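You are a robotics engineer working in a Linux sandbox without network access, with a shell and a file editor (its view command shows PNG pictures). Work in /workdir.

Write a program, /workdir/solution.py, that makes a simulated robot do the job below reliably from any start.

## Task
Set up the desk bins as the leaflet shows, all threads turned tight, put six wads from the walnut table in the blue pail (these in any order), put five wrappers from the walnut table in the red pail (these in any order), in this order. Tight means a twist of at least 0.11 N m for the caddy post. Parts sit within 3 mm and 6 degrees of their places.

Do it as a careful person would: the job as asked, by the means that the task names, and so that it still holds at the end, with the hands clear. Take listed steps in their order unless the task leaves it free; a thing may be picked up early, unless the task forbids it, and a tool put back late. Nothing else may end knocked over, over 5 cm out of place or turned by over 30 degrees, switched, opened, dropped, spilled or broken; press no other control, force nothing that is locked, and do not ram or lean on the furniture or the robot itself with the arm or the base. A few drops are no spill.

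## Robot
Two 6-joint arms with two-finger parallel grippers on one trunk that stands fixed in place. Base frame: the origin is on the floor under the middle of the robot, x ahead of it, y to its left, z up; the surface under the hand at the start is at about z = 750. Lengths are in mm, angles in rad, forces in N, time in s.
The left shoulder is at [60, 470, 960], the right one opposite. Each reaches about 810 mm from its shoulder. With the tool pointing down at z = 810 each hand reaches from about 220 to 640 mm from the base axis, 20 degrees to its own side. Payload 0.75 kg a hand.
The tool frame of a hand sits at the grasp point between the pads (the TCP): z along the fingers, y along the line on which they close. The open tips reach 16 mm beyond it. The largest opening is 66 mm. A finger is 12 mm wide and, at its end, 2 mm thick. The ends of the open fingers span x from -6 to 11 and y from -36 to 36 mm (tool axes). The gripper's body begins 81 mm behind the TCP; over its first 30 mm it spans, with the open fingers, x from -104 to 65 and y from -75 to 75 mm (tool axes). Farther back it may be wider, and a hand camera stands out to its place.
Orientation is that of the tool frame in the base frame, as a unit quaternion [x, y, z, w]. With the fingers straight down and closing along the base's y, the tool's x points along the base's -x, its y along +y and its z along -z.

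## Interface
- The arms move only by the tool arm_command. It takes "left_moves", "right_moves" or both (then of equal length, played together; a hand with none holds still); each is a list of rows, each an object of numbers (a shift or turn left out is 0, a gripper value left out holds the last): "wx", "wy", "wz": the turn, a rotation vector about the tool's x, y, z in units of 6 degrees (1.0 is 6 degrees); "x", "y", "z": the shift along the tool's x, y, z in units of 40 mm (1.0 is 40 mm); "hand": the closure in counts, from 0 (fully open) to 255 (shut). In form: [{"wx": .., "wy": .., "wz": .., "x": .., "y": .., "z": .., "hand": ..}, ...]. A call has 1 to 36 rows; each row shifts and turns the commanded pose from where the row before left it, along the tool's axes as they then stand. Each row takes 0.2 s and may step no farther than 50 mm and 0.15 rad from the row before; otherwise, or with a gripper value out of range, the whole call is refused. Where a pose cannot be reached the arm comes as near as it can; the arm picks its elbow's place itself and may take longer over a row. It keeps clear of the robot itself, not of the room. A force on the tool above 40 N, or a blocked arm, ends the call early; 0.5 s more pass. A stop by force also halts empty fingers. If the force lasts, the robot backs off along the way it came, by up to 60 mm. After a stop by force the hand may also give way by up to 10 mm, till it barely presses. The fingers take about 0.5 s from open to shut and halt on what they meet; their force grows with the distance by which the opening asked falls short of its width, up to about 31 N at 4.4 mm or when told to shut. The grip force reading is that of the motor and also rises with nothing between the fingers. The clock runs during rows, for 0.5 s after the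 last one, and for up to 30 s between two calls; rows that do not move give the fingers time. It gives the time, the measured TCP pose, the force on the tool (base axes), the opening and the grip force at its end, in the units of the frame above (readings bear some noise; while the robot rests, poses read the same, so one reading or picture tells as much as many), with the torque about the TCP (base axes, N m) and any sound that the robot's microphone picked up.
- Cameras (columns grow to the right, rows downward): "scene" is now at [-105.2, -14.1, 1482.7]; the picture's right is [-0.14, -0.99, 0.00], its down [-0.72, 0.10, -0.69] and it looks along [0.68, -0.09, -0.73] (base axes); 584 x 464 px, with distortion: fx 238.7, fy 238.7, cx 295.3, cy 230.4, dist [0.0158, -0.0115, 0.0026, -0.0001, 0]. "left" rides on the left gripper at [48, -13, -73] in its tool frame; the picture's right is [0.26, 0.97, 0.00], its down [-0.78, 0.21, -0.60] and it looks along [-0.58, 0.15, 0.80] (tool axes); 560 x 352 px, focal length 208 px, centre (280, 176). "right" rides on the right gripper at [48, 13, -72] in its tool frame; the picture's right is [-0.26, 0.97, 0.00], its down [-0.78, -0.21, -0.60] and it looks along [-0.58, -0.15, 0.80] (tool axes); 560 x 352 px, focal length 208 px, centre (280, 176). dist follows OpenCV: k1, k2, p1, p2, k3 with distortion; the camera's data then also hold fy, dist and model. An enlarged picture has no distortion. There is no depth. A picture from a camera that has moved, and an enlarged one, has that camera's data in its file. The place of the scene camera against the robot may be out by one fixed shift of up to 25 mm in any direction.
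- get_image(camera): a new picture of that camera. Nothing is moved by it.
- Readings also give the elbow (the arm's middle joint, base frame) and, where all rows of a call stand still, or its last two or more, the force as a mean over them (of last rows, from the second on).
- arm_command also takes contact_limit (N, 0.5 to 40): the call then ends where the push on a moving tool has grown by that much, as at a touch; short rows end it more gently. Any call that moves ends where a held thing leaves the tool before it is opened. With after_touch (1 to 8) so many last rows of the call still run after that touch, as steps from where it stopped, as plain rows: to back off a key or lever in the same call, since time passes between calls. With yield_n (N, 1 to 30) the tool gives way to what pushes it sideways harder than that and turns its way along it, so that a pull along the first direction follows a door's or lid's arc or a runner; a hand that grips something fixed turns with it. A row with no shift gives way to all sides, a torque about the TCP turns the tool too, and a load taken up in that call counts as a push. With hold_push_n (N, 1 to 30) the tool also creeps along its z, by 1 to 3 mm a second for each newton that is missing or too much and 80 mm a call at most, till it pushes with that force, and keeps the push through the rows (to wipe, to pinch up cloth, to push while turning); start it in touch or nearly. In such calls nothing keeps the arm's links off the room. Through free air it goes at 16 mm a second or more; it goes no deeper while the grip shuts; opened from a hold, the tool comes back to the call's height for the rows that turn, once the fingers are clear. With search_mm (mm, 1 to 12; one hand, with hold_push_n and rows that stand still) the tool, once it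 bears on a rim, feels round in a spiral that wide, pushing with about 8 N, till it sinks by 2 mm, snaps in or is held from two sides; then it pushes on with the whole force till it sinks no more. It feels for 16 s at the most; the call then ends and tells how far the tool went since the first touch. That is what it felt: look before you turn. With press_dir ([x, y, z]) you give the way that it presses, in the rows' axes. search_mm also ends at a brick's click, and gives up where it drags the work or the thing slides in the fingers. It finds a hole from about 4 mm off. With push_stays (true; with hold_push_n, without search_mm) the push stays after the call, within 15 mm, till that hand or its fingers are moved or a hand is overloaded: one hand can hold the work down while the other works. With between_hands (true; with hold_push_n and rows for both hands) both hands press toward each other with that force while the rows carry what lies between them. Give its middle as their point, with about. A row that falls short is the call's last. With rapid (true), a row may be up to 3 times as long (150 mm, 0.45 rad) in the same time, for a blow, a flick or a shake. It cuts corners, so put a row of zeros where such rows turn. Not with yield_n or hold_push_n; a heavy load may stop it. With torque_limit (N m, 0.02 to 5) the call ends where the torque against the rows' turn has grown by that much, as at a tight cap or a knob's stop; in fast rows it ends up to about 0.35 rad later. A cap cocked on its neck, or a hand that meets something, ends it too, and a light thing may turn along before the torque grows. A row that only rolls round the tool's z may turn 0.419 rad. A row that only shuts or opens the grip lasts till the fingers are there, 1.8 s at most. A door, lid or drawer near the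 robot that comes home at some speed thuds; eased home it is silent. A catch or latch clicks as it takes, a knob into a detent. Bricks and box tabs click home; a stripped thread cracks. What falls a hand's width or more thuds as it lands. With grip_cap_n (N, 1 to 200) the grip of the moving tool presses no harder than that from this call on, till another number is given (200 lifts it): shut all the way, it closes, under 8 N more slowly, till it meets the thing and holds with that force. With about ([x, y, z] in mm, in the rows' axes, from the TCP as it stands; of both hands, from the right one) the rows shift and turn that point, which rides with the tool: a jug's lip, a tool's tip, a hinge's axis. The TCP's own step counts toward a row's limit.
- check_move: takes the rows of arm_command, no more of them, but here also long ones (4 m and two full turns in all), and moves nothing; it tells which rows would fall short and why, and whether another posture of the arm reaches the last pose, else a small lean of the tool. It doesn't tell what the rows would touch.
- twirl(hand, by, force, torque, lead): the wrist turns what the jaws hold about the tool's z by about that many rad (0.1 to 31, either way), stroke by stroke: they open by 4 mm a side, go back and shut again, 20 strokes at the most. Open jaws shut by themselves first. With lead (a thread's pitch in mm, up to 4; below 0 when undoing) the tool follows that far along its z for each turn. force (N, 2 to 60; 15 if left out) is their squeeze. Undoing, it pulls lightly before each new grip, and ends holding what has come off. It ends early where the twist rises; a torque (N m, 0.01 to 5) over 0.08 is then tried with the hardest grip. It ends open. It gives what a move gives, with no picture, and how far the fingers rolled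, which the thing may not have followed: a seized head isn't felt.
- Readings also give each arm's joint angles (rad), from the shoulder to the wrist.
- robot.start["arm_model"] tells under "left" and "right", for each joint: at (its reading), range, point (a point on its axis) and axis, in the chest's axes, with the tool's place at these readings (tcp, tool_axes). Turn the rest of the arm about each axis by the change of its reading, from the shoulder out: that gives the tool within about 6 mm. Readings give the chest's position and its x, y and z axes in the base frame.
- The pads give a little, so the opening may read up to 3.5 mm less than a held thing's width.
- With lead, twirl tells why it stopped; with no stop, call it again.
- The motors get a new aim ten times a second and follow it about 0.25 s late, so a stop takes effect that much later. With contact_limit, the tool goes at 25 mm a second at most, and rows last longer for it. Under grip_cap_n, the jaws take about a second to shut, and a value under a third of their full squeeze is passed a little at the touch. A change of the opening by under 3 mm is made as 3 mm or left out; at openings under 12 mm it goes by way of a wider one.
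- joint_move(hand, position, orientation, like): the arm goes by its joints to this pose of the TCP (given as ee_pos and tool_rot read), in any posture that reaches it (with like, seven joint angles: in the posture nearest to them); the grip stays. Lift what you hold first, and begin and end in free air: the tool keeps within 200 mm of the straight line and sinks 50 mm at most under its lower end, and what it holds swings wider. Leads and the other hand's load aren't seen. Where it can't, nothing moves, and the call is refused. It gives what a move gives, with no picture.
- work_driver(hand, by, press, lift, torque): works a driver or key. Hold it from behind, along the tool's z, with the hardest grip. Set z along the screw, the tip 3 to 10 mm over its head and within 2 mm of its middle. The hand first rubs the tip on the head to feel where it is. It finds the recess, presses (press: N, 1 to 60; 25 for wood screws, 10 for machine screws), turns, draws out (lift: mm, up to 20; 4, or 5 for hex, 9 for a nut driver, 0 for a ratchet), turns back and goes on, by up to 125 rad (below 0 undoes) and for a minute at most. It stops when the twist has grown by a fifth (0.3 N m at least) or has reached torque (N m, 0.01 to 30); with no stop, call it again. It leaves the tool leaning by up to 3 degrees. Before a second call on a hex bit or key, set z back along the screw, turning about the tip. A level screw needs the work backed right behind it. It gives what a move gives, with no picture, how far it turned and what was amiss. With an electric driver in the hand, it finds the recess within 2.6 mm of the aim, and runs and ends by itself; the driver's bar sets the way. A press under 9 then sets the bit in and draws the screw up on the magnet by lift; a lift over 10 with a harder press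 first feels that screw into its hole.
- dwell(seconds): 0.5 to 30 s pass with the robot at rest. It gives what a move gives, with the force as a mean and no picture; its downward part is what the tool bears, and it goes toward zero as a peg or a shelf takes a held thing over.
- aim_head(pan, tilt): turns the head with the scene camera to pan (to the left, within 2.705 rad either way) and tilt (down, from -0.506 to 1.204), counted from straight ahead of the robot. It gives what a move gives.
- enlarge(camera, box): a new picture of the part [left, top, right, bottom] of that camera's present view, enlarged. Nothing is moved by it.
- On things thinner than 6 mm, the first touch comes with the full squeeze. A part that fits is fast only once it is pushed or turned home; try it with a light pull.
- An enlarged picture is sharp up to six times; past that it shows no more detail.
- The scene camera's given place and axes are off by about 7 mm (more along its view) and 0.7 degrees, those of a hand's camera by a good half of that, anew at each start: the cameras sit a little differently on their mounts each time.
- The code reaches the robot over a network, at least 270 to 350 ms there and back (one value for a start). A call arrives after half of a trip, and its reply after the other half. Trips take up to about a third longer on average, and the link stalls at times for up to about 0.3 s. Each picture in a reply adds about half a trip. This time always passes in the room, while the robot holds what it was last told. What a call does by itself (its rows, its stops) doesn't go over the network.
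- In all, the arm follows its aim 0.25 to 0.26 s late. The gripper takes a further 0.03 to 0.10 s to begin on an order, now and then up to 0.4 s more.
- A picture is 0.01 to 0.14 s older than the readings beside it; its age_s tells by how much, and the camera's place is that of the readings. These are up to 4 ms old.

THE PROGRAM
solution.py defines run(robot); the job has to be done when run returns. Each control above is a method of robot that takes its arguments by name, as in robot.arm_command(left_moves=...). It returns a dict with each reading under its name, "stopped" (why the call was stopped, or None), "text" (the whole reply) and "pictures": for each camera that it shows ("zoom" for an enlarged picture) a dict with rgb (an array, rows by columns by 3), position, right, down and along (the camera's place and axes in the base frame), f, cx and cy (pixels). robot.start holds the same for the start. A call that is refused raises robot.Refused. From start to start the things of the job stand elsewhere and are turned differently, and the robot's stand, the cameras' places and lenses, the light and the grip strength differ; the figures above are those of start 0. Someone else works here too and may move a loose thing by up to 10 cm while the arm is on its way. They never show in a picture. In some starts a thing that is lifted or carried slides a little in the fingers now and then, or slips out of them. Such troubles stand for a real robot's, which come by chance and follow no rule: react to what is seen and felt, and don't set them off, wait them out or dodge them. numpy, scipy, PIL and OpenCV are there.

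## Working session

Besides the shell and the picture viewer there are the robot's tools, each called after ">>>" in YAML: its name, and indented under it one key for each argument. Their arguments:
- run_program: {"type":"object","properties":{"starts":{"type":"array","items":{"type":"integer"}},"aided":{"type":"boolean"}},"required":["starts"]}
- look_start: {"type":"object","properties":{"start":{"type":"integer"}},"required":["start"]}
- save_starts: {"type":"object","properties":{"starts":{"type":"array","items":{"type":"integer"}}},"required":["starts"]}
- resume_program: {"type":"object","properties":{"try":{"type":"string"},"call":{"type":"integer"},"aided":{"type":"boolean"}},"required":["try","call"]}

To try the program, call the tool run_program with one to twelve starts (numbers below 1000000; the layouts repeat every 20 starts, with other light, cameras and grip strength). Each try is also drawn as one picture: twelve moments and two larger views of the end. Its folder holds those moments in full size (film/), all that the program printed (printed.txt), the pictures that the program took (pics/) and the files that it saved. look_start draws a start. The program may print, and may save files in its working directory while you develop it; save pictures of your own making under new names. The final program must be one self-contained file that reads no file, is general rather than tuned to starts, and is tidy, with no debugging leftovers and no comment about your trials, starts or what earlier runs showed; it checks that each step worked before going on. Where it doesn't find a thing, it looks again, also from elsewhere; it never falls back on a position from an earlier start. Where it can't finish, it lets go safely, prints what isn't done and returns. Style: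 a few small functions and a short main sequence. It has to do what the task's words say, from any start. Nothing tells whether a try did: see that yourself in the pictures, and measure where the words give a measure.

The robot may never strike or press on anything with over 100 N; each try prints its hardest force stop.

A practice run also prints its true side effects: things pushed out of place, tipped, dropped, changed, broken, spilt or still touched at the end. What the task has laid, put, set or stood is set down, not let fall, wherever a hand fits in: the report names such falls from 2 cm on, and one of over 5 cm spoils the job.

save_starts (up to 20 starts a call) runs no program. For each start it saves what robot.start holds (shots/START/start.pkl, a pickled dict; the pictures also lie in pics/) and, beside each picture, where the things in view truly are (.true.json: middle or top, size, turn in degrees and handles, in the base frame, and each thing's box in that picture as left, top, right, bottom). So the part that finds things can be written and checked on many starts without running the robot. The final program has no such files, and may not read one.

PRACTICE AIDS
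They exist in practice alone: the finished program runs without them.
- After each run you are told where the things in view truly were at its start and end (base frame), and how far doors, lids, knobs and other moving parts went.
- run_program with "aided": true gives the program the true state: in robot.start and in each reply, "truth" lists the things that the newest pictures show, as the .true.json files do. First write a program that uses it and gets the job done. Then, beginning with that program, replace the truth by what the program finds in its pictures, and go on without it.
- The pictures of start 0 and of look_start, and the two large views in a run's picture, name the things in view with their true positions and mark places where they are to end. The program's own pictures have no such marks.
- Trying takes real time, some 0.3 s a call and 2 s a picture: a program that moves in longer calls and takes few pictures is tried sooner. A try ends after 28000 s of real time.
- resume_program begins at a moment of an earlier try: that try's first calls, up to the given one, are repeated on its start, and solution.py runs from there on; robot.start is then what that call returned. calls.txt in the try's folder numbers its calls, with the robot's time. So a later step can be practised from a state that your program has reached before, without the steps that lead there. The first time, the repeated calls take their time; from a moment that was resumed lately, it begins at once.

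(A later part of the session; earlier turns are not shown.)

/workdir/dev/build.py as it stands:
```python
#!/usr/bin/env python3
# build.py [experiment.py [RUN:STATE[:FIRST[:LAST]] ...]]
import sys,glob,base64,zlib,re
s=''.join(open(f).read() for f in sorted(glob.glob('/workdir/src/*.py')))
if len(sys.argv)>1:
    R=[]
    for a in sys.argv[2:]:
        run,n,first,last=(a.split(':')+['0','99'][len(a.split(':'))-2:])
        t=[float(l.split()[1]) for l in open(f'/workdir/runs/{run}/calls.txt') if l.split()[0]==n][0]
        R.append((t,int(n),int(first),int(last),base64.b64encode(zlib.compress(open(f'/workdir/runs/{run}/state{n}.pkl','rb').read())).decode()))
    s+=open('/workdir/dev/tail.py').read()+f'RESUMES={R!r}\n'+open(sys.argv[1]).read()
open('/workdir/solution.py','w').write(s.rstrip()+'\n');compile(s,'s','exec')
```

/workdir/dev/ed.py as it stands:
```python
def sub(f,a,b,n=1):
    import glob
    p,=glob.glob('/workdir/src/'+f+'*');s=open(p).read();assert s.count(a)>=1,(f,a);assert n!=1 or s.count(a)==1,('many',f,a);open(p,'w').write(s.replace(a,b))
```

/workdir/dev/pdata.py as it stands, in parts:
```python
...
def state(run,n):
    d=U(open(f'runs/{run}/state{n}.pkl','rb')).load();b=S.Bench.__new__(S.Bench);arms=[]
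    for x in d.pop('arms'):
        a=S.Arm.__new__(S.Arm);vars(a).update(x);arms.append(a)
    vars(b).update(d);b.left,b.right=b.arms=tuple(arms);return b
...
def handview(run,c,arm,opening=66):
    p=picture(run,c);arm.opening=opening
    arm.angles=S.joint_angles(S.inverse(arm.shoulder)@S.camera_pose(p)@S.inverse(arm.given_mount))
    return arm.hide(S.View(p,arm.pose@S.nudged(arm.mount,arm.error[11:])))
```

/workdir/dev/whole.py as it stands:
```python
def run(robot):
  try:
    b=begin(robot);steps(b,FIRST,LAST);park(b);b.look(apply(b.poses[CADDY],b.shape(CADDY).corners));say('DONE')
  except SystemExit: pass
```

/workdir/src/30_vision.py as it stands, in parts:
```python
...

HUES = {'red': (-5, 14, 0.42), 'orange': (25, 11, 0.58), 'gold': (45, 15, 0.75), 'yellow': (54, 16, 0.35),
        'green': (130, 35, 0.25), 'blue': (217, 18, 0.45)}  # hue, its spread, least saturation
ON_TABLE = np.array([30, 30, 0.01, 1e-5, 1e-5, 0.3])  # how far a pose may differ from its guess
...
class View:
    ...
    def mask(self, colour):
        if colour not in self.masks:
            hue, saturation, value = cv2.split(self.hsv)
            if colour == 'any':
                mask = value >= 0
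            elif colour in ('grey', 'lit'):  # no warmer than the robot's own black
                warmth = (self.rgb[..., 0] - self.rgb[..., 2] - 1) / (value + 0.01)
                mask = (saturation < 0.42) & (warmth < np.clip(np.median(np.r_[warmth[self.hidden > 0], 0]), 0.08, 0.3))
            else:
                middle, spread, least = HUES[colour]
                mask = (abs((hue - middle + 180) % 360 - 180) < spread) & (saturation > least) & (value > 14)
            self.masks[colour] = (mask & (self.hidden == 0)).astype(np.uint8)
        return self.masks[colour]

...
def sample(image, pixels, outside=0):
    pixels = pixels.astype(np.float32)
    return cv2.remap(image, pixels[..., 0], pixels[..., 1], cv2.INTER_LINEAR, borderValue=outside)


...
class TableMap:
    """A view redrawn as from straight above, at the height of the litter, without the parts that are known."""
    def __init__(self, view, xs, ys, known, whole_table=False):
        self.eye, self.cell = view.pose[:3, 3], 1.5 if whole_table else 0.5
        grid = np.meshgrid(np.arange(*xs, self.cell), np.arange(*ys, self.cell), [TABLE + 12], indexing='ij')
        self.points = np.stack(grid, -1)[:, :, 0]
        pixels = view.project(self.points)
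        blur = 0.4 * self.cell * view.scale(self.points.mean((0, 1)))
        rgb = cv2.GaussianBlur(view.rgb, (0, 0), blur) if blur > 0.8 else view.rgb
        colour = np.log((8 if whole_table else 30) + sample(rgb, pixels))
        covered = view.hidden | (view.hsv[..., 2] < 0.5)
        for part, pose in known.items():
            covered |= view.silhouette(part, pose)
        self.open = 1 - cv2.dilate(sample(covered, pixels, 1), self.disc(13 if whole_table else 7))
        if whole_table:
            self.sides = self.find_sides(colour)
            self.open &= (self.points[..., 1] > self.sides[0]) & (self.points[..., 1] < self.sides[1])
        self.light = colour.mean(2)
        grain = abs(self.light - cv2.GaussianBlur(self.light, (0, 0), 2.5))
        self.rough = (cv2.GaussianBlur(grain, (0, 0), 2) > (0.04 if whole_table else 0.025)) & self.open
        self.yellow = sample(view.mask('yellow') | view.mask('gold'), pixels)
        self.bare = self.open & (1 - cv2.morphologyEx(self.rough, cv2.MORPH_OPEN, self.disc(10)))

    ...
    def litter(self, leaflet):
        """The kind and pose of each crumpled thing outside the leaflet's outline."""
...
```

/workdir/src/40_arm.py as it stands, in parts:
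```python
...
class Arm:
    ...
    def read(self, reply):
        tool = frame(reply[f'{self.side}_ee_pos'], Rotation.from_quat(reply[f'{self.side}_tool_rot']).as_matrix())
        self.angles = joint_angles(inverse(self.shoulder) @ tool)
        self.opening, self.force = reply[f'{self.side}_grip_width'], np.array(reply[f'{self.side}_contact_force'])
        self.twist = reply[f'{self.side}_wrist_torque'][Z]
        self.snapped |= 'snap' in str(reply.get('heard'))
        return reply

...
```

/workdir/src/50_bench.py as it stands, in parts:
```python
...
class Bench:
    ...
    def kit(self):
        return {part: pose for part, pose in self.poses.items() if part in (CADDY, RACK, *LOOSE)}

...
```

```bash
cd /workdir && python3 - <<'E'
exec(open('dev/ed.py').read())
sub('30',"""HUES = {'red': (-5, 14, 0.42), 'orange': (25, 11, 0.58), 'gold': (45, 15, 0.75), 'yellow': (54, 16, 0.35),
        'green': (130, 35, 0.25), 'blue': (217, 18, 0.45)}  # hue, its spread, least saturation""",
"""HUES = {'red': [(-5, 14, 0.42)], 'orange': [(25, 11, 0.58)], 'yellow': [(54, 16, 0.35), (38, 6, 0.77)],
        'green': [(130, 35, 0.25)], 'blue': [(217, 18, 0.45)]}  # bands: hue, its spread, least saturation""")
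sub('30',"self.yellow = sample(view.mask('yellow') | view.mask('gold'), pixels)","self.yellow = sample(view.mask('yellow'), pixels)")
sub('30',"""                middle, spread, least = HUES[colour]
                mask = (abs((hue - middle + 180) % 360 - 180) < spread) & (saturation > least) & (value > 14)
""","""                mask = (value > 14) & np.any([(abs((hue - middle + 180) % 360 - 180) < spread) & (saturation > least)
                                              for middle, spread, least in HUES[colour]], 0)
""")
E
grep -n "HUES" src/*; python3 dev/build.py dev/whole.py; cat > /tmp/r3.py <<'E'
exec(open('/workdir/dev/pdata.py').read())
for run,n,side,g in(('092_start175',158,'left',None),('092_start172',764,'left',None)):
    b=state(run,n);v=handview(run,n,getattr(b,side));guess=b.decoys[-1];span=np.array([-75,75])
    print([(k,p[:2,3]) for k,p in S.TableMap(v,guess[0,3]+span,guess[1,3]+span,b.kit()).litter(b.leaflet)],guess[:2,3])
E
python3 /tmp/r3.py; grep -n "##\|close_in.*knob\|fit knob" runs/092_start70/trace.txt runs/092_start179/trace.txt | cut -c1-170 | head -40
```

```text
src/30_vision.py:3:HUES = {'red': [(-5, 14, 0.42)], 'orange': [(25, 11, 0.58)], 'yellow': [(54, 16, 0.35), (38, 6, 0.77)],
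src/30_vision.py:43:                                              for middle, spread, least in HUES[colour]], 0)
[('wad', array([336.2, 268.5])), ('wrapper', array([356.6, 201. ]))] [351.4 202.6]
[('wad', array([671.9, 131.2]))] [667.8 131.3]
runs/092_start70/trace.txt:9:[15]   fit knob <[302.1 412.3 750. ] y-0.0 t0.0> d [ 0.1  0.3  0.   0.   0.  -0. ] share 0.70
runs/092_start70/trace.txt:34:[46]   fit knob <[302.3 412.6 750. ] y-0.0 t0.0> d [ 0.3  0.5  0.   0.   0.  -0. ] share 0.72
runs/092_start70/trace.txt:50:[64]   fit knob <[302.1 412.3 750. ] y-0.0 t0.0> d [ 0.1  0.2  0.   0.   0.  -0. ] share 0.69
runs/092_start70/trace.txt:55:[70]   fit knob <[300.  417.3 750. ] y-0.0 t0.0> d [ 0.2  0.3  0.   0.   0.  -0. ] share 0.69
runs/092_start70/trace.txt:299:[210]   fit knob <[300.  417.3 750. ] y-0.0 t0.0> d [ 0.1  0.3  0.   0.   0.  -0. ] share 0.69
runs/092_start70/trace.txt:329:[231]   fit knob <[300.  417.3 750. ] y-0.0 t0.0> d [ 0.2  0.3  0.   0.   0.  -0. ] share 0.69
runs/092_start70/trace.txt:348:[250]   fit knob <[300.  417.3 750. ] y-0.0 t0.0> d [ 0.2  0.3  0.   0.   0.  -0. ] share 0.69
runs/092_start70/trace.txt:365:[269]   fit knob <[300.  417.3 750. ] y-0.0 t0.0> d [ 0.1  0.3  0.   0.   0.  -0. ] share 0.69
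runs/092_start70/trace.txt:483:[363]   fit knob <[298.8 417.6 750. ] y-0.0 t0.0> d [ 0.1  0.1  0.   0.   0.  -0. ] share 0.69
runs/092_start70/trace.txt:488:[364] > close_in left knob . <[ 0.  0. 24.] y-75.0 t10.0>
runs/092_start70/trace.txt:491:[366]   fit knob <[297.3 415.8 750. ] y-0.0 t0.0> d [-1.5 -1.9  0.   0.   0.   0. ] share 0.89
runs/092_start70/trace.txt:505:[374] ! close_in the fingers missed the knob
runs/092_start70/trace.txt:507:[374] ## trouble mount knob . : the fingers missed the knob
runs/092_start70/trace.txt:513:[381]   fit knob <[267.8 503.1 750. ] y0.0 t0.0> d [0.2 0.3 0.  0.  0.  0. ] share 0.65
runs/092_start70/trace.txt:516:[382] > close_in left knob . <[ 0.  0. 24.] y-30.0 t10.0>
runs/092_start70/trace.txt:520:[385]   fit knob <[265.8 500.4 750. ] y0.0 t0.0> d [-2.  -2.8  0.   0.   0.   0. ] share 1.00
runs/092_start70/trace.txt:528:[389] = close_in left knob . <[ 0.  0. 24.] y-30.0 t10.0> -> True 0.1s
runs/092_start70/trace.txt:532:[392]   fit knob <[358.5   1.3 944.1] y-151.6 t0.9> d [-0.7  0.3  1.2 -0.  -0.4 -0. ] share 1.01
runs/092_start70/trace.txt:539:[398]   fit knob <[358.1   1.8 909.2] y-152.2 t0.1> d [-0.3  0.7 -0.5  0.1 -0.1  0. ] share 1.00
runs/092_start70/trace.txt:557:[412]   fit knob <[360.7   0.9 906. ] y-92.1 t0.0> d [ 2.3 -0.3  0.   0.  -0.  -0. ] share 0.95
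runs/092_start70/trace.txt:1331:[932] ## DONE
runs/092_start179/trace.txt:268:[190]   fit knob <[313.1 256.3 750. ] y-0.0 t0.0> d [ 0.2 -0.1  0.   0.   0.  -0. ] share 0.99
runs/092_start179/trace.txt:285:[207]   fit knob <[313.1 256.3 750. ] y-0.0 t0.0> d [ 0.1 -0.   0.   0.   0.  -0. ] share 0.99
runs/092_start179/trace.txt:300:[224]   fit knob <[313.1 256.3 750. ] y-0.0 t0.0> d [ 0.1 -0.   0.   0.   0.  -0. ] share 1.00
runs/092_start179/trace.txt:438:[292] > close_in left knob . <[ 0.  0. 24.] y15.0 t10.0>
runs/092_start179/trace.txt:441:[294]   fit knob <[309.6 253.4 750. ] y-0.0 t0.0> d [-1.2 -1.   0.  -0.   0.  -0. ] share 1.00
runs/092_start179/trace.txt:456:[303] ! close_in the fingers missed the knob
runs/092_start179/trace.txt:458:[303] ## trouble mount knob . : the fingers missed the knob
runs/092_start179/trace.txt:465:[309] > close_in left knob . <[ 0.  0. 24.] y0.0 t10.0>
runs/092_start179/trace.txt:469:[312]   fit knob <[255.5 282.8 750. ] y-0.0 t0.0> d [-1.1 -1.1  0.  -0.   0.  -0. ] share 1.00
runs/092_start179/trace.txt:477:[316] = close_in left knob . <[ 0.  0. 24.] y0.0 t10.0> -> True 0.1s
runs/092_start179/trace.txt:481:[319]   fit knob <[353.9  -6.6 942.8] y59.9 t0.7> d [-0.   0.9  1.9 -0.4  0.3  0. ] share 0.95
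runs/092_start179/trace.txt:489:[326]   fit knob <[353.9 -10.6 912.1] y60.4 t0.1> d [-0.7  0.  -0.3 -0.2  0.1 -0. ] share 0.99
runs/092_start179/trace.txt:505:[338]   fit knob <[356.1  -9.5 906. ] y-89.4 t0.0> d [ 2.6 -0.1  0.   0.   0.   0. ] share 1.00
runs/092_start179/trace.txt:1289:[859] ## trouble bin_piece wrapper red pail : the wrapper has slipped out of the fingers
runs/092_start179/trace.txt:1342:[897] ## DONE
```

>>> run_program:
  starts: [180,181,182,183,184,185,186,187,188,189,190,191]

```text
start 180: the program ran to its end; ended at 1612 s after 940 calls; force stops 0; side effects: none; picture: runs/093_start180/film.png
truly, at the start (base frame, mm): bin caddy middle [580.0, -99.0, 765.0], turned -88.0 degrees; blue pail middle [664.0, 140.0, 810.0], turned 90.0 degrees; blue sign middle [517.0, -536.0, 779.0], turned -112.0 degrees; red pail middle [629.0, -343.0, 810.0], turned 171.0 degrees; red sign middle [484.0, -523.0, 779.0], turned -112.0 degrees; caddy post middle [549.0, -549.0, 834.0], turned 68.0 degrees; carrying knob middle [599.0, 267.0, 767.0], turned -85.0 degrees; yellow pail ring middle [749.0, 301.0, 758.0], turned -24.0 degrees; green pail ring middle [684.0, -509.0, 758.0], turned 98.0 degrees; wad middle [389.0, -365.0, 763.0], turned -69.0 degrees; wad middle [368.0, 16.0, 763.0], turned -30.0 degrees; wad middle [478.0, -346.0, 763.0], turned -31.0 degrees; wad middle [297.0, -339.0, 762.0], turned -31.0 degrees; wad middle [430.0, 150.0, 761.0], turned -76.0 degrees; wad middle [348.0, 145.0, 762.0], turned 12.0 degrees; wrapper middle [702.0, -218.0, 760.0], turned 90.0 degrees
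truly, at the end (base frame, mm): bin caddy middle [346.0, 6.0, 765.0], turned -93.0 degrees; blue pail middle [363.0, 84.0, 818.0], turned -93.0 degrees; blue sign middle [290.0, 91.0, 779.0], turned -93.0 degrees; red pail middle [355.0, -74.0, 818.0], turned -94.0 degrees; red sign middle [280.0, -69.0, 779.0], turned -93.0 degrees; caddy post middle [360.0, 6.0, 842.0], turned 170.0 degrees; carrying knob middle [360.0, 6.0, 923.0], turned -149.0 degrees; yellow pail ring middle [363.0, 84.0, 874.0], turned -28.0 degrees; green pail ring middle [355.0, -74.0, 874.0], turned -175.0 degrees; wad middle [355.0, 57.0, 779.0], turned 25.0 degrees; blue pail top [363.0, 84.0, 762.0], turned -93.0 degrees; wad middle [362.0, 88.0, 797.0], turned 55.0 degrees; wad middle [360.0, 89.0, 773.0], turned 143.0 degrees; wad middle [384.0, 112.0, 785.0], turned -114.0 degrees; wad middle [381.0, 87.0, 814.0], turned 76.0 degrees; wad middle [397.0, 77.0, 784.0], turned -14.0 degrees
[940] DONE

start 181: the program ran to its end; ended at 1569 s after 918 calls; force stops 0; side effects: none; picture: runs/093_start181/film.png
truly, at the start (base frame, mm): bin caddy middle [630.0, -91.0, 765.0], turned -87.0 degrees; blue pail middle [647.0, 147.0, 810.0], turned 8.0 degrees; blue sign middle [504.0, -569.0, 779.0], turned -84.0 degrees; red pail middle [660.0, -368.0, 810.0], turned 101.0 degrees; red sign middle [470.0, -573.0, 779.0], turned -84.0 degrees; caddy post middle [539.0, -565.0, 834.0], turned 96.0 degrees; carrying knob middle [424.0, 258.0, 767.0], turned 85.0 degrees; yellow pail ring middle [739.0, 331.0, 758.0], turned -157.0 degrees; green pail ring middle [767.0, -543.0, 758.0], turned 145.0 degrees; wad middle [474.0, -65.0, 763.0], turned -36.0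 degrees; wad middle [375.0, -2.0, 763.0], turned 25.0 degrees; wad middle [491.0, -144.0, 762.0], turned 149.0 degrees; wad middle [420.0, 357.0, 761.0], turned -63.0 degrees; wad middle [477.0, -444.0, 763.0], turned -166.0 degrees; wad middle [393.0, -548.0, 762.0], turned 8.0 degrees; wrapper middle [468.0, 175.0, 760.0], turned 178.0 degrees
truly, at the end (base frame, mm): bin caddy middle [339.0, -4.0, 765.0], turned -93.0 degrees; blue pail middle [356.0, 74.0, 818.0], turned -93.0 degrees; blue sign middle [282.0, 78.0, 779.0], turned -93.0 degrees; red pail middle [351.0, -86.0, 818.0], turned -93.0 degrees; red sign middle [275.0, -81.0, 779.0], turned -93.0 degrees; caddy post middle [353.0, -5.0, 842.0], turned 43.0 degrees; carrying knob middle [353.0, -5.0, 923.0], turned 22.0 degrees; yellow pail ring middle [356.0, 74.0, 874.0], turned -158.0 degrees; green pail ring middle [351.0, -86.0, 874.0], turned 173.0 degrees; wad middle [355.0, 42.0, 778.0], turned 12.0 degrees; blue pail top [356.0, 74.0, 762.0], turned -93.0 degrees; wad middle [355.0, 81.0, 775.0], turned 130.0 degrees; wad middle [325.0, 68.0, 778.0], turned -55.0 degrees; wad middle [388.0, 61.0, 779.0], turned -91.0 degrees; wad middle [377.0, 96.0, 783.0], turned -107.0 degrees; wad middle [355.0, 73.0, 798.0], turned 113.0 degrees
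[918] DONE

start 182: the program ran to its end; ended at 1671 s after 1003 calls; force stops 1, the hardest at 40 N; side effects: none; picture: runs/093_start182/film.png
truly, at the start (base frame, mm): bin caddy middle [536.0, -160.0, 765.0], turned -90.0 degrees; blue pail middle [643.0, 77.0, 810.0], turned 6.0 degrees; blue sign middle [451.0, -562.0, 779.0], turned -86.0 degrees; red pail middle [632.0, -403.0, 810.0], turned -87.0 degrees; red sign middle [416.0, -565.0, 779.0], turned -86.0 degrees; caddy post middle [486.0, -560.0, 834.0], turned 94.0 degrees; carrying knob middle [436.0, 371.0, 767.0], turned 7.0 degrees; yellow pail ring middle [583.0, 230.0, 758.0], turned -84.0 degrees; green pail ring middle [702.0, -593.0, 758.0], turned -126.0 degrees; wad middle [516.0, 385.0, 761.0], turned 166.0 degrees; wad middle [308.0, -569.0, 762.0], turned 166.0 degrees; wad middle [694.0, -207.0, 763.0], turned 60.0 degrees; wad middle [309.0, 269.0, 762.0], turned 42.0 degrees; wad middle [429.0, 57.0, 763.0], turned 91.0 degrees; wad middle [506.0, -373.0, 763.0], turned -177.0 degrees; wrapper middle [321.0, -173.0, 760.0], turned 150.0 degrees
truly, at the end (base frame, mm): bin caddy middle [342.0, 5.0, 765.0], turned -90.0 degrees; blue pail middle [358.0, 84.0, 818.0], turned -90.0 degrees; blue sign middle [282.0, 84.0, 779.0], turned -90.0 degrees; red pail middle [357.0, -76.0, 818.0], turned -91.0 degrees; red sign middle [281.0, -75.0, 779.0], turned -90.0 degrees; caddy post middle [356.0, 5.0, 842.0], turned -27.0 degrees; carrying knob middle [356.0, 5.0, 923.0], turned 7.0 degrees; yellow pail ring middle [358.0, 84.0, 874.0], turned -112.0 degrees; green pail ring middle [357.0, -76.0, 874.0], turned -35.0 degrees; wad middle [369.0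, 80.0, 775.0], turned 155.0 degrees; blue pail top [358.0, 84.0, 762.0], turned -90.0 degrees; wad middle [332.0, 70.0, 777.0], turned 173.0 degrees; wad middle [350.0, 86.0, 795.0], turned 79.0 degrees; wad middle [384.0, 107.0, 780.0], turned -46.0 degrees; wad middle [391.0, 71.0, 798.0], turned 60.0 degrees; red pail top [357.0, -76.0, 762.0], turned -91.0 degrees
[75] trouble fetch_caddy 1 : the wrapper has slipped out of the fingers
[553] trouble mount yellow ring . : the yellow ring does not go into its place
[888] trouble bin_strays wad blue pail : the wad is no longer where it was
[1003] DONE

start 183: the program ran to its end; ended at 1490 s after 899 calls; force stops 0; side effects: none; picture: runs/093_start183/film.png
truly, at the start (base frame, mm): bin caddy middle [616.0, 103.0, 765.0], turned -85.0 degrees; blue pail middle [640.0, 370.0, 810.0], turned -84.0 degrees; blue sign middle [485.0, -315.0, 779.0], turned -90.0 degrees; red pail middle [687.0, -163.0, 810.0], turned -101.0 degrees; red sign middle [450.0, -315.0, 779.0], turned -90.0 degrees; caddy post middle [520.0, -315.0, 834.0], turned 90.0 degrees; carrying knob middle [576.0, 491.0, 767.0], turned -90.0 degrees; yellow pail ring middle [767.0, 570.0, 758.0], turned -134.0 degrees; green pail ring middle [687.0, -332.0, 758.0], turned -107.0 degrees; wad middle [535.0, 302.0, 763.0], turned -100.0 degrees; wad middle [294.0, 55.0, 763.0], turned 72.0 degrees; wad middle [569.0, -139.0, 763.0], turned -7.0 degrees; wad middle [387.0, 314.0, 762.0], turned 172.0 degrees; wad middle [435.0, 398.0, 761.0], turned -159.0 degrees; wad middle [274.0, -313.0, 762.0], turned -61.0 degrees; wrapper middle [448.0, 513.0, 760.0], turned -126.0 degrees
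truly, at the end (base frame, mm): bin caddy middle [350.0, -1.0, 765.0], turned -90.0 degrees; blue pail middle [364.0, 78.0, 818.0], turned -92.0 degrees; blue sign middle [289.0, 78.0, 779.0], turned -90.0 degrees; red pail middle [363.0, -82.0, 818.0], turned -90.0 degrees; red sign middle [288.0, -81.0, 779.0], turned -90.0 degrees; caddy post middle [364.0, -1.0, 842.0], turned -171.0 degrees; carrying knob middle [364.0, -1.0, 923.0], turned 173.0 degrees; yellow pail ring middle [364.0, 78.0, 874.0], turned 133.0 degrees; green pail ring middle [363.0, -82.0, 874.0], turned -105.0 degrees; wad middle [371.0, 112.0, 778.0], turned 167.0 degrees; blue pail top [364.0, 78.0, 762.0], turned -92.0 degrees; wad middle [375.0, 81.0, 796.0], turned 85.0 degrees; wad middle [364.0, 80.0, 774.0], turned -164.0 degrees; wad middle [339.0, 95.0, 782.0], turned 171.0 degrees; wad middle [367.0, 47.0, 779.0], turned 138.0 degrees; wad middle [397.0, 68.0, 778.0], turned 77.0 degrees
[899] DONE

start 184: the program ran to its end; ended at 1564 s after 915 calls; force stops 0; side effects: none; picture: runs/093_start184/film.png
truly, at the start (base frame, mm): bin caddy middle [576.0, -62.0, 765.0], turned 78.0 degrees; blue pail middle [616.0, 179.0, 810.0], turned -95.0 degrees; blue sign middle [469.0, -429.0, 779.0], turned -90.0 degrees; red pail middle [603.0, -310.0, 810.0], turned -94.0 degrees; red sign middle [434.0, -429.0, 779.0], turned -90.0 degrees; caddy post middle [504.0, -429.0, 834.0], turned 90.0 degrees; carrying knob middle [520.0, 459.0, 767.0], turned 32.0 degrees; yellow pail ring middle [763.0, 373.0, 758.0], turned -18.0 degrees; green pail ring middle [718.0, -512.0, 758.0], turned 29.0 degrees; wad middle [495.0, 191.0, 762.0], turned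 -63.0 degrees; wad middle [411.0, -18.0, 761.0], turned 5.0 degrees; wad middle [346.0, -344.0, 762.0], turned -51.0 degrees; wad middle [265.0, -23.0, 763.0], turned -37.0 degrees; wad middle [388.0, 165.0, 763.0], turned -158.0 degrees; wad middle [466.0, -323.0, 763.0], turned 141.0 degrees; wrapper middle [393.0, -113.0, 760.0], turned 159.0 degrees
truly, at the end (base frame, mm): bin caddy middle [345.0, 6.0, 765.0], turned -90.0 degrees; blue pail middle [359.0, 85.0, 818.0], turned -90.0 degrees; blue sign middle [284.0, 86.0, 779.0], turned -90.0 degrees; red pail middle [357.0, -74.0, 818.0], turned -88.0 degrees; red sign middle [283.0, -74.0, 779.0], turned -90.0 degrees; caddy post middle [359.0, 6.0, 842.0], turned -60.0 degrees; carrying knob middle [359.0, 6.0, 923.0], turned -58.0 degrees; yellow pail ring middle [359.0, 85.0, 874.0], turned -15.0 degrees; green pail ring middle [357.0, -74.0, 874.0], turned 116.0 degrees; wad middle [346.0, 54.0, 778.0], turned -25.0 degrees; blue pail top [359.0, 85.0, 762.0], turned -90.0 degrees; wad middle [354.0, 81.0, 797.0], turned 160.0 degrees; wad middle [352.0, 90.0, 773.0], turned -42.0 degrees; wad middle [386.0, 93.0, 778.0], turned 60.0 degrees; wad middle [383.0, 110.0, 801.0], turned 135.0 degrees; wrapper middle [376.0, -92.0, 782.0], turned -131.0 degrees
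[915] DONE

start 185: the program ran to its end; ended at 1938 s after 1036 calls; force stops 0; side effects: none; picture: runs/093_start185/film.png
truly, at the start (base frame, mm): bin caddy middle [514.0, 153.0, 765.0], turned -85.0 degrees; blue pail middle [627.0, 412.0, 810.0], turned -114.0 degrees; blue sign middle [378.0, -298.0, 779.0], turned -112.0 degrees; red pail middle [602.0, -98.0, 810.0], turned -178.0 degrees; red sign middle [345.0, -285.0, 779.0], turned -112.0 degrees; caddy post middle [410.0, -311.0, 834.0], turned 68.0 degrees; carrying knob middle [511.0, 458.0, 767.0], turned -2.0 degrees; yellow pail ring middle [669.0, 641.0, 758.0], turned 74.0 degrees; green pail ring middle [730.0, -355.0, 758.0], turned 54.0 degrees; wad middle [424.0, 503.0, 761.0], turned 179.0 degrees; wad middle [683.0, 131.0, 763.0], turned -179.0 degrees; wad middle [301.0, -116.0, 763.0], turned -57.0 degrees; wad middle [409.0, -102.0, 762.0], turned -87.0 degrees; wad middle [374.0, 84.0, 763.0], turned -53.0 degrees; wad middle [280.0, 174.0, 762.0], turned 161.0 degrees; wrapper middle [727.0, -218.0, 760.0], turned 16.0 degrees
truly, at the end (base frame, mm): bin caddy middle [344.0, 2.0, 765.0], turned -91.0 degrees; blue pail middle [359.0, 82.0, 818.0], turned -92.0 degrees; blue sign middle [284.0, 83.0, 779.0], turned -90.0 degrees; red pail middle [356.0, -80.0, 818.0], turned -91.0 degrees; red sign middle [281.0, -77.0, 779.0], turned -91.0 degrees; caddy post middle [358.0, 2.0, 842.0], turned -143.0 degrees; carrying knob middle [358.0, 2.0, 923.0], turned -92.0 degrees; yellow pail ring middle [359.0, 82.0, 874.0], turned -44.0 degrees; green pail ring middle [356.0, -80.0, 874.0], turned 56.0 degrees; wad middle [360.0, 113.0, 779.0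], turned 166.0 degrees; blue pail top [359.0, 82.0, 762.0], turned -92.0 degrees; wad middle [362.0, 81.0, 775.0], turned -36.0 degrees; wad middle [326.0, 91.0, 780.0], turned -93.0 degrees; wad middle [337.0, 57.0, 777.0], turned 150.0 degrees; wad middle [357.0, 74.0, 797.0], turned -165.0 degrees; wad middle [330.0, 65.0, 808.0], turned 138.0 degrees
[972] trouble bin_piece wrapper red pail : the wrapper could not be taken
[1036] DONE

start 186: the program ran to its end; ended at 1314 s after 773 calls; force stops 0; side effects: none; picture: runs/093_start186/film.png
truly, at the start (base frame, mm): bin caddy middle [537.0, -57.0, 765.0], turned -89.0 degrees; blue pail middle [599.0, 182.0, 810.0], turned -94.0 degrees; blue sign middle [424.0, -507.0, 779.0], turned -109.0 degrees; red pail middle [665.0, -346.0, 810.0], turned -93.0 degrees; red sign middle [391.0, -496.0, 779.0], turned -109.0 degrees; caddy post middle [457.0, -518.0, 834.0], turned 71.0 degrees; carrying knob middle [568.0, 295.0, 767.0], turned 88.0 degrees; yellow pail ring middle [615.0, 452.0, 758.0], turned 149.0 degrees; green pail ring middle [673.0, -549.0, 758.0], turned -168.0 degrees; wad middle [673.0, -131.0, 762.0], turned 105.0 degrees; blue pail top [599.0, 182.0, 754.0], turned -94.0 degrees; wad middle [409.0, -277.0, 762.0], turned -145.0 degrees; wad middle [305.0, -287.0, 763.0], turned 164.0 degrees; wad middle [346.0, 339.0, 763.0], turned -81.0 degrees; wad middle [272.0, 10.0, 761.0], turned 76.0 degrees; wad middle [320.0, -168.0, 763.0], turned 167.0 degrees
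truly, at the end (base frame, mm): bin caddy middle [341.0, -3.0, 765.0], turned -91.0 degrees; blue pail middle [357.0, 74.0, 818.0], turned -91.0 degrees; blue sign middle [282.0, 77.0, 779.0], turned -91.0 degrees; red pail middle [352.0, -83.0, 818.0], turned -91.0 degrees; red sign middle [278.0, -82.0, 779.0], turned -91.0 degrees; caddy post middle [355.0, -3.0, 842.0], turned 73.0 degrees; carrying knob middle [355.0, -3.0, 923.0], turned 57.0 degrees; yellow pail ring middle [357.0, 74.0, 874.0], turned 58.0 degrees; green pail ring middle [352.0, -83.0, 874.0], turned -77.0 degrees; wad middle [361.0, 84.0, 773.0], turned -142.0 degrees; blue pail top [357.0, 74.0, 762.0], turned -91.0 degrees; wad middle [328.0, 84.0, 780.0], turned -42.0 degrees; wad middle [339.0, 47.0, 777.0], turned 127.0 degrees; wad middle [390.0, 70.0, 779.0], turned -110.0 degrees; wad middle [365.0, 63.0, 793.0], turned 68.0 degrees; wad middle [354.0, 110.0, 783.0], turned -4.0 degrees
[773] DONE

start 187: the program ran to its end; ended at 1231 s after 738 calls; force stops 0; side effects: none; picture: runs/093_start187/film.png
truly, at the start (base frame, mm): bin caddy middle [610.0, -118.0, 765.0], turned -90.0 degrees; blue pail middle [613.0, 124.0, 810.0], turned -83.0 degrees; blue sign middle [416.0, -510.0, 779.0], turned -65.0 degrees; red pail middle [559.0, -351.0, 810.0], turned 179.0 degrees; red sign middle [384.0, -525.0, 779.0], turned -65.0 degrees; caddy post middle [448.0, -496.0, 834.0], turned 115.0 degrees; carrying knob middle [292.0, -17.0, 767.0], turned 162.0 degrees; yellow pail ring middle [744.0, 297.0, 758.0], turned 163.0 degrees; green pail ring middle [685.0, -541.0, 758.0], turned 146.0 degrees; wad middle [371.0, 25.0, 763.0], turned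 140.0 degrees; wad middle [422.0, 138.0, 763.0], turned -146.0 degrees; wad middle [310.0, -293.0, 763.0], turned 75.0 degrees; wad middle [392.0, 293.0, 762.0], turned -84.0 degrees; wad middle [489.0, 64.0, 761.0], turned -12.0 degrees; wad middle [439.0, -302.0, 762.0], turned -151.0 degrees; wrapper middle [459.0, -159.0, 760.0], turned -77.0 degrees
truly, at the end (base frame, mm): bin caddy middle [333.0, -9.0, 765.0], turned -90.0 degrees; blue pail middle [347.0, 72.0, 818.0], turned -89.0 degrees; blue sign middle [414.0, -511.0, 779.0], turned -65.0 degrees; red pail middle [348.0, -90.0, 818.0], turned -91.0 degrees; red sign middle [273.0, -89.0, 779.0], turned -90.0 degrees; caddy post middle [347.0, -9.0, 842.0], turned 10.0 degrees; carrying knob middle [347.0, -9.0, 923.0], turned -63.0 degrees; yellow pail ring middle [347.0, 72.0, 874.0], turned 167.0 degrees; green pail ring middle [348.0, -90.0, 874.0], turned -122.0 degrees; wad middle [288.0, 272.0, 763.0], turned -128.0 degrees; blue pail top [347.0, 72.0, 762.0], turned -89.0 degrees; wad middle [386.0, 378.0, 763.0], turned -149.0 degrees; wad middle [325.0, 417.0, 761.0], turned 121.0 degrees; wad middle [435.0, -381.0, 762.0], turned 167.0 degrees; wad middle [392.0, 293.0, 762.0], turned -84.0 degrees; wrapper middle [348.0, -363.0, 760.0], turned -69.0 degrees
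[606] trouble mount blue sign . : the blue sign is not to be seen
[643] trouble mount blue sign . : the blue sign is not to be seen
[682] trouble mount blue sign . : the blue sign is not to be seen
[690] trouble mount blue sign . : there is no way to take the blue sign
[696] trouble mount blue sign . : there is no way to take the blue sign
[702] trouble mount blue sign . : there is no way to take the blue sign
[708] trouble mount blue sign . : there is no way to take the blue sign
[714] trouble mount blue sign . : there is no way to take the blue sign
[720] trouble mount blue sign . : there is no way to take the blue sign
[726] trouble mount blue sign . : there is no way to take the blue sign
[732] trouble mount blue sign . : there is no way to take the blue sign
[738] trouble mount blue sign . : there is no way to take the blue sign
[738] FAILED attempt Trouble(Trouble('there is no way to take the blue sign'))

start 188: the program ran to its end; ended at 1500 s after 833 calls; force stops 0; side effects: none; picture: runs/093_start188/film.png
truly, at the start (base frame, mm): bin caddy middle [543.0, 66.0, 765.0], turned -92.0 degrees; blue pail middle [627.0, 370.0, 810.0], turned -75.0 degrees; blue sign middle [508.0, -359.0, 779.0], turned -100.0 degrees; red pail middle [672.0, -171.0, 810.0], turned -88.0 degrees; red sign middle [473.0, -353.0, 779.0], turned -100.0 degrees; caddy post middle [542.0, -365.0, 834.0], turned 80.0 degrees; carrying knob middle [519.0, 256.0, 767.0], turned 97.0 degrees; yellow pail ring middle [689.0, 575.0, 758.0], turned -68.0 degrees; green pail ring middle [709.0, -332.0, 758.0], turned -171.0 degrees; wad middle [349.0, -28.0, 763.0], turned -51.0 degrees; wad middle [314.0, -171.0, 762.0], turned 49.0 degrees; wad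 middle [385.0, 81.0, 762.0], turned -55.0 degrees; wad middle [440.0, 399.0, 761.0], turned -155.0 degrees; wad middle [677.0, 164.0, 763.0], turned -98.0 degrees; wad middle [451.0, -194.0, 763.0], turned -12.0 degrees; wrapper middle [415.0, 254.0, 760.0], turned -86.0 degrees
truly, at the end (base frame, mm): bin caddy middle [339.0, 2.0, 765.0], turned -93.0 degrees; blue pail middle [357.0, 81.0, 818.0], turned -92.0 degrees; blue sign middle [282.0, 86.0, 779.0], turned -93.0 degrees; red pail middle [347.0, -78.0, 818.0], turned -95.0 degrees; red sign middle [275.0, -74.0, 779.0], turned -93.0 degrees; caddy post middle [353.0, 2.0, 842.0], turned 172.0 degrees; carrying knob middle [353.0, 2.0, 923.0], turned 34.0 degrees; yellow pail ring middle [357.0, 81.0, 874.0], turned -160.0 degrees; green pail ring middle [347.0, -78.0, 874.0], turned -173.0 degrees; wad middle [363.0, 85.0, 774.0], turned -28.0 degrees; blue pail top [357.0, 81.0, 762.0], turned -92.0 degrees; wad middle [366.0, 50.0, 778.0], turned 24.0 degrees; wad middle [327.0, 86.0, 777.0], turned 96.0 degrees; wad middle [387.0, 101.0, 790.0], turned 122.0 degrees; wad middle [354.0, 79.0, 796.0], turned 95.0 degrees; wad middle [349.0, 115.0, 781.0], turned -162.0 degrees
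[174] trouble fetch_caddy 1 : the fingers missed the caddy
[833] DONE

start 189: the program ran to its end; ended at 1607 s after 902 calls; force stops 0; side effects: none; picture: runs/093_start189/film.png
truly, at the start (base frame, mm): bin caddy middle [536.0, -60.0, 765.0], turned -90.0 degrees; blue pail middle [635.0, 189.0, 810.0], turned -104.0 degrees; blue sign middle [433.0, -468.0, 779.0], turned -95.0 degrees; red pail middle [517.0, -298.0, 810.0], turned -180.0 degrees; red sign middle [398.0, -465.0, 779.0], turned -95.0 degrees; caddy post middle [468.0, -471.0, 834.0], turned 85.0 degrees; carrying knob middle [425.0, 330.0, 767.0], turned -28.0 degrees; yellow pail ring middle [674.0, 392.0, 758.0], turned 171.0 degrees; green pail ring middle [719.0, -498.0, 758.0], turned -17.0 degrees; wad middle [419.0, -94.0, 763.0], turned -126.0 degrees; wad middle [299.0, 84.0, 761.0], turned 179.0 degrees; wad middle [252.0, -340.0, 763.0], turned 121.0 degrees; wad middle [481.0, -569.0, 762.0], turned -80.0 degrees; wad middle [316.0, -4.0, 762.0], turned -74.0 degrees; wad middle [412.0, 20.0, 763.0], turned -158.0 degrees; wrapper middle [384.0, -199.0, 760.0], turned 1.0 degrees
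truly, at the end (base frame, mm): bin caddy middle [339.0, -6.0, 765.0], turned -92.0 degrees; blue pail middle [358.0, 72.0, 818.0], turned -92.0 degrees; blue sign middle [282.0, 76.0, 779.0], turned -92.0 degrees; red pail middle [350.0, -89.0, 818.0], turned -96.0 degrees; red sign middle [276.0, -83.0, 779.0], turned -92.0 degrees; caddy post middle [353.0, -7.0, 842.0], turned -17.0 degrees; carrying knob middle [353.0, -7.0, 923.0], turned 30.0 degrees; yellow pail ring middle [358.0, 72.0, 874.0], turned 105.0 degrees; green pail ring middle [350.0, -89.0, 874.0], turned 68.0 degrees; wad middle [361.0, 81.0, 773.0], turned -161.0 degrees; blue pail top [358.0, 72.0, 762.0], turned -92.0 degrees; wad middle [365.0, 45.0, 773.0], turned -134.0 degrees; wad middle [329.0, 67.0, 781.0], turned -122.0 degrees; wad middle [390.0, 67.0, 783.0], turned -83.0 degrees; wad middle [380.0, 101.0, 794.0], turned 124.0 degrees; wad middle [362.0, 72.0, 802.0], turned -135.0 degrees
[772] trouble bin_piece wrapper red pail : the wrapper has slipped out of the fingers
[902] DONE

start 190: the program ran to its end; ended at 1712 s after 980 calls; force stops 0; side effects: none; picture: runs/093_start190/film.png
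truly, at the start (base frame, mm): bin caddy middle [569.0, -34.0, 765.0], turned -84.0 degrees; blue pail middle [620.0, 235.0, 810.0], turned 38.0 degrees; blue sign middle [350.0, -390.0, 779.0], turned -75.0 degrees; red pail middle [602.0, -286.0, 810.0], turned -87.0 degrees; red sign middle [316.0, -399.0, 779.0], turned -75.0 degrees; caddy post middle [384.0, -381.0, 834.0], turned 105.0 degrees; carrying knob middle [294.0, 415.0, 767.0], turned -42.0 degrees; yellow pail ring middle [690.0, 446.0, 758.0], turned 16.0 degrees; green pail ring middle [593.0, -465.0, 758.0], turned -36.0 degrees; wad middle [484.0, 176.0, 762.0], turned 36.0 degrees; wad middle [354.0, -129.0, 763.0], turned 28.0 degrees; wad middle [440.0, -117.0, 763.0], turned -72.0 degrees; wad middle [374.0, 73.0, 763.0], turned 152.0 degrees; wad middle [293.0, 68.0, 762.0], turned -62.0 degrees; wad middle [327.0, 335.0, 761.0], turned 158.0 degrees; wrapper middle [469.0, -275.0, 760.0], turned 2.0 degrees
truly, at the end (base frame, mm): bin caddy middle [334.0, -5.0, 765.0], turned -90.0 degrees; blue pail middle [348.0, 75.0, 818.0], turned -89.0 degrees; blue sign middle [273.0, 74.0, 779.0], turned -89.0 degrees; red pail middle [348.0, -83.0, 818.0], turned -88.0 degrees; red sign middle [274.0, -84.0, 779.0], turned -89.0 degrees; caddy post middle [348.0, -5.0, 842.0], turned -105.0 degrees; carrying knob middle [348.0, -5.0, 923.0], turned -11.0 degrees; yellow pail ring middle [348.0, 75.0, 874.0], turned -74.0 degrees; green pail ring middle [348.0, -83.0, 874.0], turned 51.0 degrees; wad middle [332.0, 103.0, 779.0], turned 26.0 degrees; blue pail top [348.0, 75.0, 762.0], turned -89.0 degrees; wad middle [359.0, 72.0, 795.0], turned -124.0 degrees; wad middle [339.0, 108.0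, 807.0], turned -139.0 degrees; wad middle [316.0, 69.0, 786.0], turned -163.0 degrees; wad middle [367.0, 50.0, 776.0], turned 31.0 degrees; wad middle [349.0, 78.0, 773.0], turned -155.0 degrees
[95] trouble fetch_caddy 1 : the fingers missed the wad
[683] trouble mount blue sign . : the blue sign is not to be seen
[864] trouble bin_strays wad blue pail : the wad is no longer where it was
[980] DONE

start 191: the program ran to its end; ended at 1539 s after 892 calls; force stops 0; side effects: none; picture: runs/093_start191/film.png
truly, at the start (base frame, mm): bin caddy middle [597.0, -102.0, 765.0], turned -102.0 degrees; blue pail middle [662.0, 147.0, 810.0], turned -92.0 degrees; blue sign middle [492.0, -552.0, 779.0], turned -91.0 degrees; red pail middle [748.0, -345.0, 810.0], turned 3.0 degrees; red sign middle [457.0, -551.0, 779.0], turned -91.0 degrees; caddy post middle [527.0, -553.0, 834.0], turned 89.0 degrees; carrying knob middle [491.0, 274.0, 767.0], turned 58.0 degrees; yellow pail ring middle [736.0, 311.0, 758.0], turned 7.0 degrees; green pail ring middle [720.0, -522.0, 758.0], turned 152.0 degrees; wad middle [487.0, -441.0, 763.0], turned -136.0 degrees; wad middle [458.0, -199.0, 762.0], turned -91.0 degrees; wad middle [481.0, 124.0, 761.0], turned -79.0 degrees; wad middle [278.0, -391.0, 763.0], turned -36.0 degrees; wad middle [423.0, -305.0, 762.0], turned -68.0 degrees; wad middle [324.0, 41.0, 763.0], turned 61.0 degrees; wrapper middle [385.0, -423.0, 760.0], turned 162.0 degrees
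truly, at the end (base frame, mm): bin caddy middle [335.0, -7.0, 765.0], turned -92.0 degrees; blue pail middle [351.0, 71.0, 818.0], turned -92.0 degrees; blue sign middle [277.0, 74.0, 779.0], turned -92.0 degrees; red pail middle [343.0, -89.0, 818.0], turned -93.0 degrees; red sign middle [270.0, -84.0, 779.0], turned -92.0 degrees; caddy post middle [349.0, -8.0, 842.0], turned -169.0 degrees; carrying knob middle [349.0, -8.0, 923.0], turned 25.0 degrees; yellow pail ring middle [351.0, 71.0, 874.0], turned 5.0 degrees; green pail ring middle [343.0, -89.0, 874.0], turned -121.0 degrees; wad middle [350.0, 73.0, 797.0], turned -50.0 degrees; blue pail top [351.0, 71.0, 762.0], turned -92.0 degrees; wad middle [351.0, 71.0, 773.0], turned -68.0 degrees; wad middle [378.0, 91.0, 788.0], turned 114.0 degrees; wad middle [320.0, 83.0, 779.0], turned 75.0 degrees; wad middle [381.0, 55.0, 778.0], turned 59.0 degrees; wrapper middle [333.0, -85.0, 771.0], turned 124.0 degrees
[892] DONE
```

```bash
cd /workdir; grep -n "blue sign\|STEP put the.*sign" runs/093_start187/trace.txt | cut -c1-160 | head -70; echo; grep -n "blue sign\|STEP put the.*sign" runs/093_start190/trace.txt | cut -c1-160 | head -40
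```

```text
10:[16]   fit blue sign <[ 430.6 -499.   758. ] y-65.4 t0.0> d [-0.3  0.2 -0.   0.   0.  -0.1] share 0.86
36:[48]   fit blue sign <[ 430.7 -499.   758. ] y-65.4 t0.0> d [-0.1 -0.1 -0.   0.   0.  -0.3] share 0.86
52:[66]   fit blue sign <[ 430.6 -499.   758. ] y-65.4 t0.0> d [-0.3  0.3 -0.   0.   0.  -0.2] share 0.86
773:[569] STEP put the red sign in
822:[606] STEP put the blue sign in
823:[606] > pick_for blue sign . right a(1, 4, 4)
824:[606] ! pick_for the blue sign is not to be seen
825:[606] ## trouble mount blue sign . : the blue sign is not to be seen
830:[611] > pick_for blue sign . right a(1, 4, 4)
863:[643] ! pick_for the blue sign is not to be seen
864:[643] ## trouble mount blue sign . : the blue sign is not to be seen
871:[650] > pick_for blue sign . right a(1, 4, 4)
904:[682] ! pick_for the blue sign is not to be seen
905:[682] ## trouble mount blue sign . : the blue sign is not to be seen
912:[690]   fit blue sign <[ 869.1 -204.9  758. ] y-44.1 t0.0> d [ -0.5  -7.8   0.    0.    0.  -12.7] share 0.25
913:[690] > pick_for blue sign . right a(1, 4, 4)
914:[690] ! pick_for there is no way to take the blue sign
915:[690] ## trouble mount blue sign . : there is no way to take the blue sign
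920:[696]   fit blue sign <[ 869.1 -205.6  758. ] y-45.6 t0.0> d [ -0.2  -8.5   0.    0.    0.  -14.1] share 0.25
921:[696] > pick_for blue sign . right a(1, 4, 4)
922:[696] ! pick_for there is no way to take the blue sign
923:[696] ## trouble mount blue sign . : there is no way to take the blue sign
928:[702]   fit blue sign <[ 869.1 -204.5  758. ] y-43.4 t0.0> d [ -0.5  -7.4   0.    0.    0.  -12. ] share 0.25
929:[702] > pick_for blue sign . right a(1, 4, 4)
930:[702] ! pick_for there is no way to take the blue sign
931:[702] ## trouble mount blue sign . : there is no way to take the blue sign
936:[708]   fit blue sign <[ 869.2 -204.6  758. ] y-43.5 t0.0> d [ -0.4  -7.5   0.    0.    0.  -12.1] share 0.25
937:[708] > pick_for blue sign . right a(1, 4, 4)
938:[708] ! pick_for there is no way to take the blue sign
939:[708] ## trouble mount blue sign . : there is no way to take the blue sign
944:[714]   fit blue sign <[ 869.6 -204.6  758. ] y-43.2 t0.0> d [ -0.4  -7.5   0.    0.    0.  -12. ] share 0.23
945:[714] > pick_for blue sign . right a(1, 4, 4)
946:[714] ! pick_for there is no way to take the blue sign
947:[714] ## trouble mount blue sign . : there is no way to take the blue sign
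952:[720]   fit blue sign <[ 868.7 -205.7  758. ] y-46.1 t0.0> d [ -0.3  -8.6   0.    0.    0.  -13.7] share 0.25
953:[720] > pick_for blue sign . right a(1, 4, 4)
954:[720] ! pick_for there is no way to take the blue sign
955:[720] ## trouble mount blue sign . : there is no way to take the blue sign
960:[726]   fit blue sign <[ 869.2 -204.9  758. ] y-44.3 t0.0> d [  1.   -8.8   0.    0.    0.  -13.2] share 0.25
961:[726] > pick_for blue sign . right a(1, 4, 4)
962:[726] ! pick_for there is no way to take the blue sign
963:[726] ## trouble mount blue sign . : there is no way to take the blue sign
968:[732]   fit blue sign <[ 869.  -204.9  758. ] y-44.2 t0.0> d [ -0.5  -7.8   0.    0.    0.  -12.8] share 0.25
969:[732] > pick_for blue sign . right a(1, 4, 4)
970:[732] ! pick_for there is no way to take the blue sign
971:[732] ## trouble mount blue sign . : there is no way to take the blue sign
976:[738]   fit blue sign <[ 869.2 -206.1  758. ] y-46.4 t0.0> d [ -0.8  -8.9   0.    0.    0.  -14.9] share 0.23
977:[738] > pick_for blue sign . right a(1, 4, 4)
978:[738] ! pick_for there is no way to take the blue sign
979:[738] ## trouble mount blue sign . : there is no way to take the blue sign
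981:[738] ## FAILED attempt Trouble(Trouble('there is no way to take the blue sign'))

9:[15]   fit blue sign <[ 356.8 -383.3  758. ] y-75.2 t0.0> d [-0.4  0.3 -0.   0.   0.  -0. ] share 0.86
32:[44]   fit blue sign <[ 356.8 -383.4  758. ] y-75.2 t0.0> d [-0.4  0.3 -0.   0.   0.  -0. ] share 0.86
47:[61]   fit blue sign <[ 356.8 -383.4  758. ] y-75.2 t0.0> d [-0.4  0.3 -0.   0.   0.  -0.1] share 0.86
51:[66]   fit blue sign <[ 354.4 -391.   758. ] y-75.1 t0.0> d [-0.2 -0.1 -0.   0.   0.  -0.2] share 0.89
110:[102]   fit blue sign <[ 354.4 -391.   758. ] y-75.1 t0.0> d [-0.2 -0.2 -0.   0.   0.  -0.2] share 0.88
112:[107]   fit blue sign <[ 354.4 -391.   758. ] y-75.1 t0.0> d [-0.3  0.2 -0.   0.   0.   0.1] share 0.88
324:[226]   fit blue sign <[ 354.4 -391.1  758. ] y-75.1 t0.0> d [-0.3  0.2 -0.   0.   0.   0. ] share 0.88
356:[249]   fit blue sign <[ 354.4 -391.   758. ] y-75.2 t0.0> d [-0.2 -0.1 -0.   0.   0.  -0.2] share 0.88
375:[268]   fit blue sign <[ 354.4 -391.1  758. ] y-75.2 t0.0> d [-0.3  0.2 -0.   0.   0.   0. ] share 0.88
390:[285]   fit blue sign <[ 354.4 -391.   758. ] y-75.2 t0.0> d [-0.2 -0.  -0.   0.   0.  -0.2] share 0.86
968:[646] STEP put the red sign in
1017:[683] STEP put the blue sign in
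1018:[683] > pick_for blue sign . right a(1, 4, 4)
1019:[683] ! pick_for the blue sign is not to be seen
1020:[683] ## trouble mount blue sign . : the blue sign is not to be seen
1024:[687] > pick_for blue sign . right a(1, 4, 4)
1034:[696]   fit blue sign <[ 350.7 -391.6  758. ] y-75.4 t0.0> d [ 0.7  0.6 -0.  -0.   0.  -5.4] share 0.80
1035:[696] > close_in right blue sign . <[25.  0. 41.] y-0.0 t56.0>
1038:[698] > examine right blue sign
1039:[700]   fit blue sign <[ 351.5 -392.1  758. ] y-75.1 t0.0> d [ 0.8 -0.5 -0.   0.   0.   0.3] share 0.88
1040:[700]   fit blue sign <[ 350.4 -392.1  758. ] y-75.1 t0.0> d [-1.1  0.  -0.  -0.   0.  -0. ] share 0.44
1041:[700] = examine right blue sign -> True 0.0s
1048:[704] = close_in right blue sign . <[25.  0. 41.] y-0.0 t56.0> -> True 0.1s
1053:[709]   fit blue sign <[279.1  -8.5 972.1] y-89.4 t0.7> d [ 0.6  1.4  3.4  0.2 -0.4 -0.2] share 0.82
1057:[710] > close_in left blue sign . <[-25.   0.  41.] y180.0 t56.0>
1060:[712] > examine left blue sign
1061:[714]   fit blue sign <[282.4  -6.8 969.8] y-89.5 t0.2> d [ 1.3  0.4  0.   0.   0.  -0.2] share 1.00
1062:[714]   fit blue sign <[281.3  -6.8 969.8] y-89.5 t0.2> d [-1.2  0.  -0.   0.  -0.   0. ] share 0.76
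1063:[714] = examine left blue sign -> True 0.0s
1070:[718] = close_in left blue sign . <[-25.   0.  41.] y180.0 t56.0> -> True 0.1s
1081:[726]   fit blue sign <[275.9  85.3 793.3] y-90.4 t7.7> d [-0.4  1.   0.2  0.2 -0.7 -0.2] share 0.69
1082:[726]   fit blue sign <[277.   87.1 791. ] y-88.1 t3.8> d [ 1.6  3.8 -1.6  4.1 -0.2  1.9] share 0.78
1083:[726]   fit blue sign <[275.8  85.3 793.5] y-90.5 t7.6> d [ 0.5  8.8 -6.5 12.3 -0.9 -0.2] share 0.70
1084:[726]   fit blue sign <[277.7  87.4 789.8] y-87.1 t1.9> d [ 2.2 -4.   3.2 -6.  -0.3  2.9] share 0.79
1085:[726]   fit blue sign <[280.2  78.9 790.8] y-84.0 t30.8> d [  4.9   7.9 -18.6   2.1   0.4   6. ] share 0.42
1086:[726]   fit blue sign <[277.8 107.3 793.9] y-82.7 t40.9> d [ 2.3  5.8 11.5 23.8 -1.8  5.2] share 0.43
1096:[736]   fit blue sign <[274.6  70.5 769.8] y-90.0 t7.7> d [-1.5 -0.7 -0.8  0.3 -0.  -0.4] share 1.00
1097:[736]   is_down blue sign True 7.1<12.2 [-0.1 -0.9  7.   0.3 -0.  -0.2] w 2.9
1104:[742]   fit blue sign <[275.4  73.1 760.9] y-89.9 t0.1> d [-1.2 -0.7 -0.2  0.2  0.  -0.3] share 1.00
1105:[742]   is_down blue sign True 3.0<9.0 [ 0.6 -1.5  2.9 -0.1  0.1 -0.1] w 2.9
```

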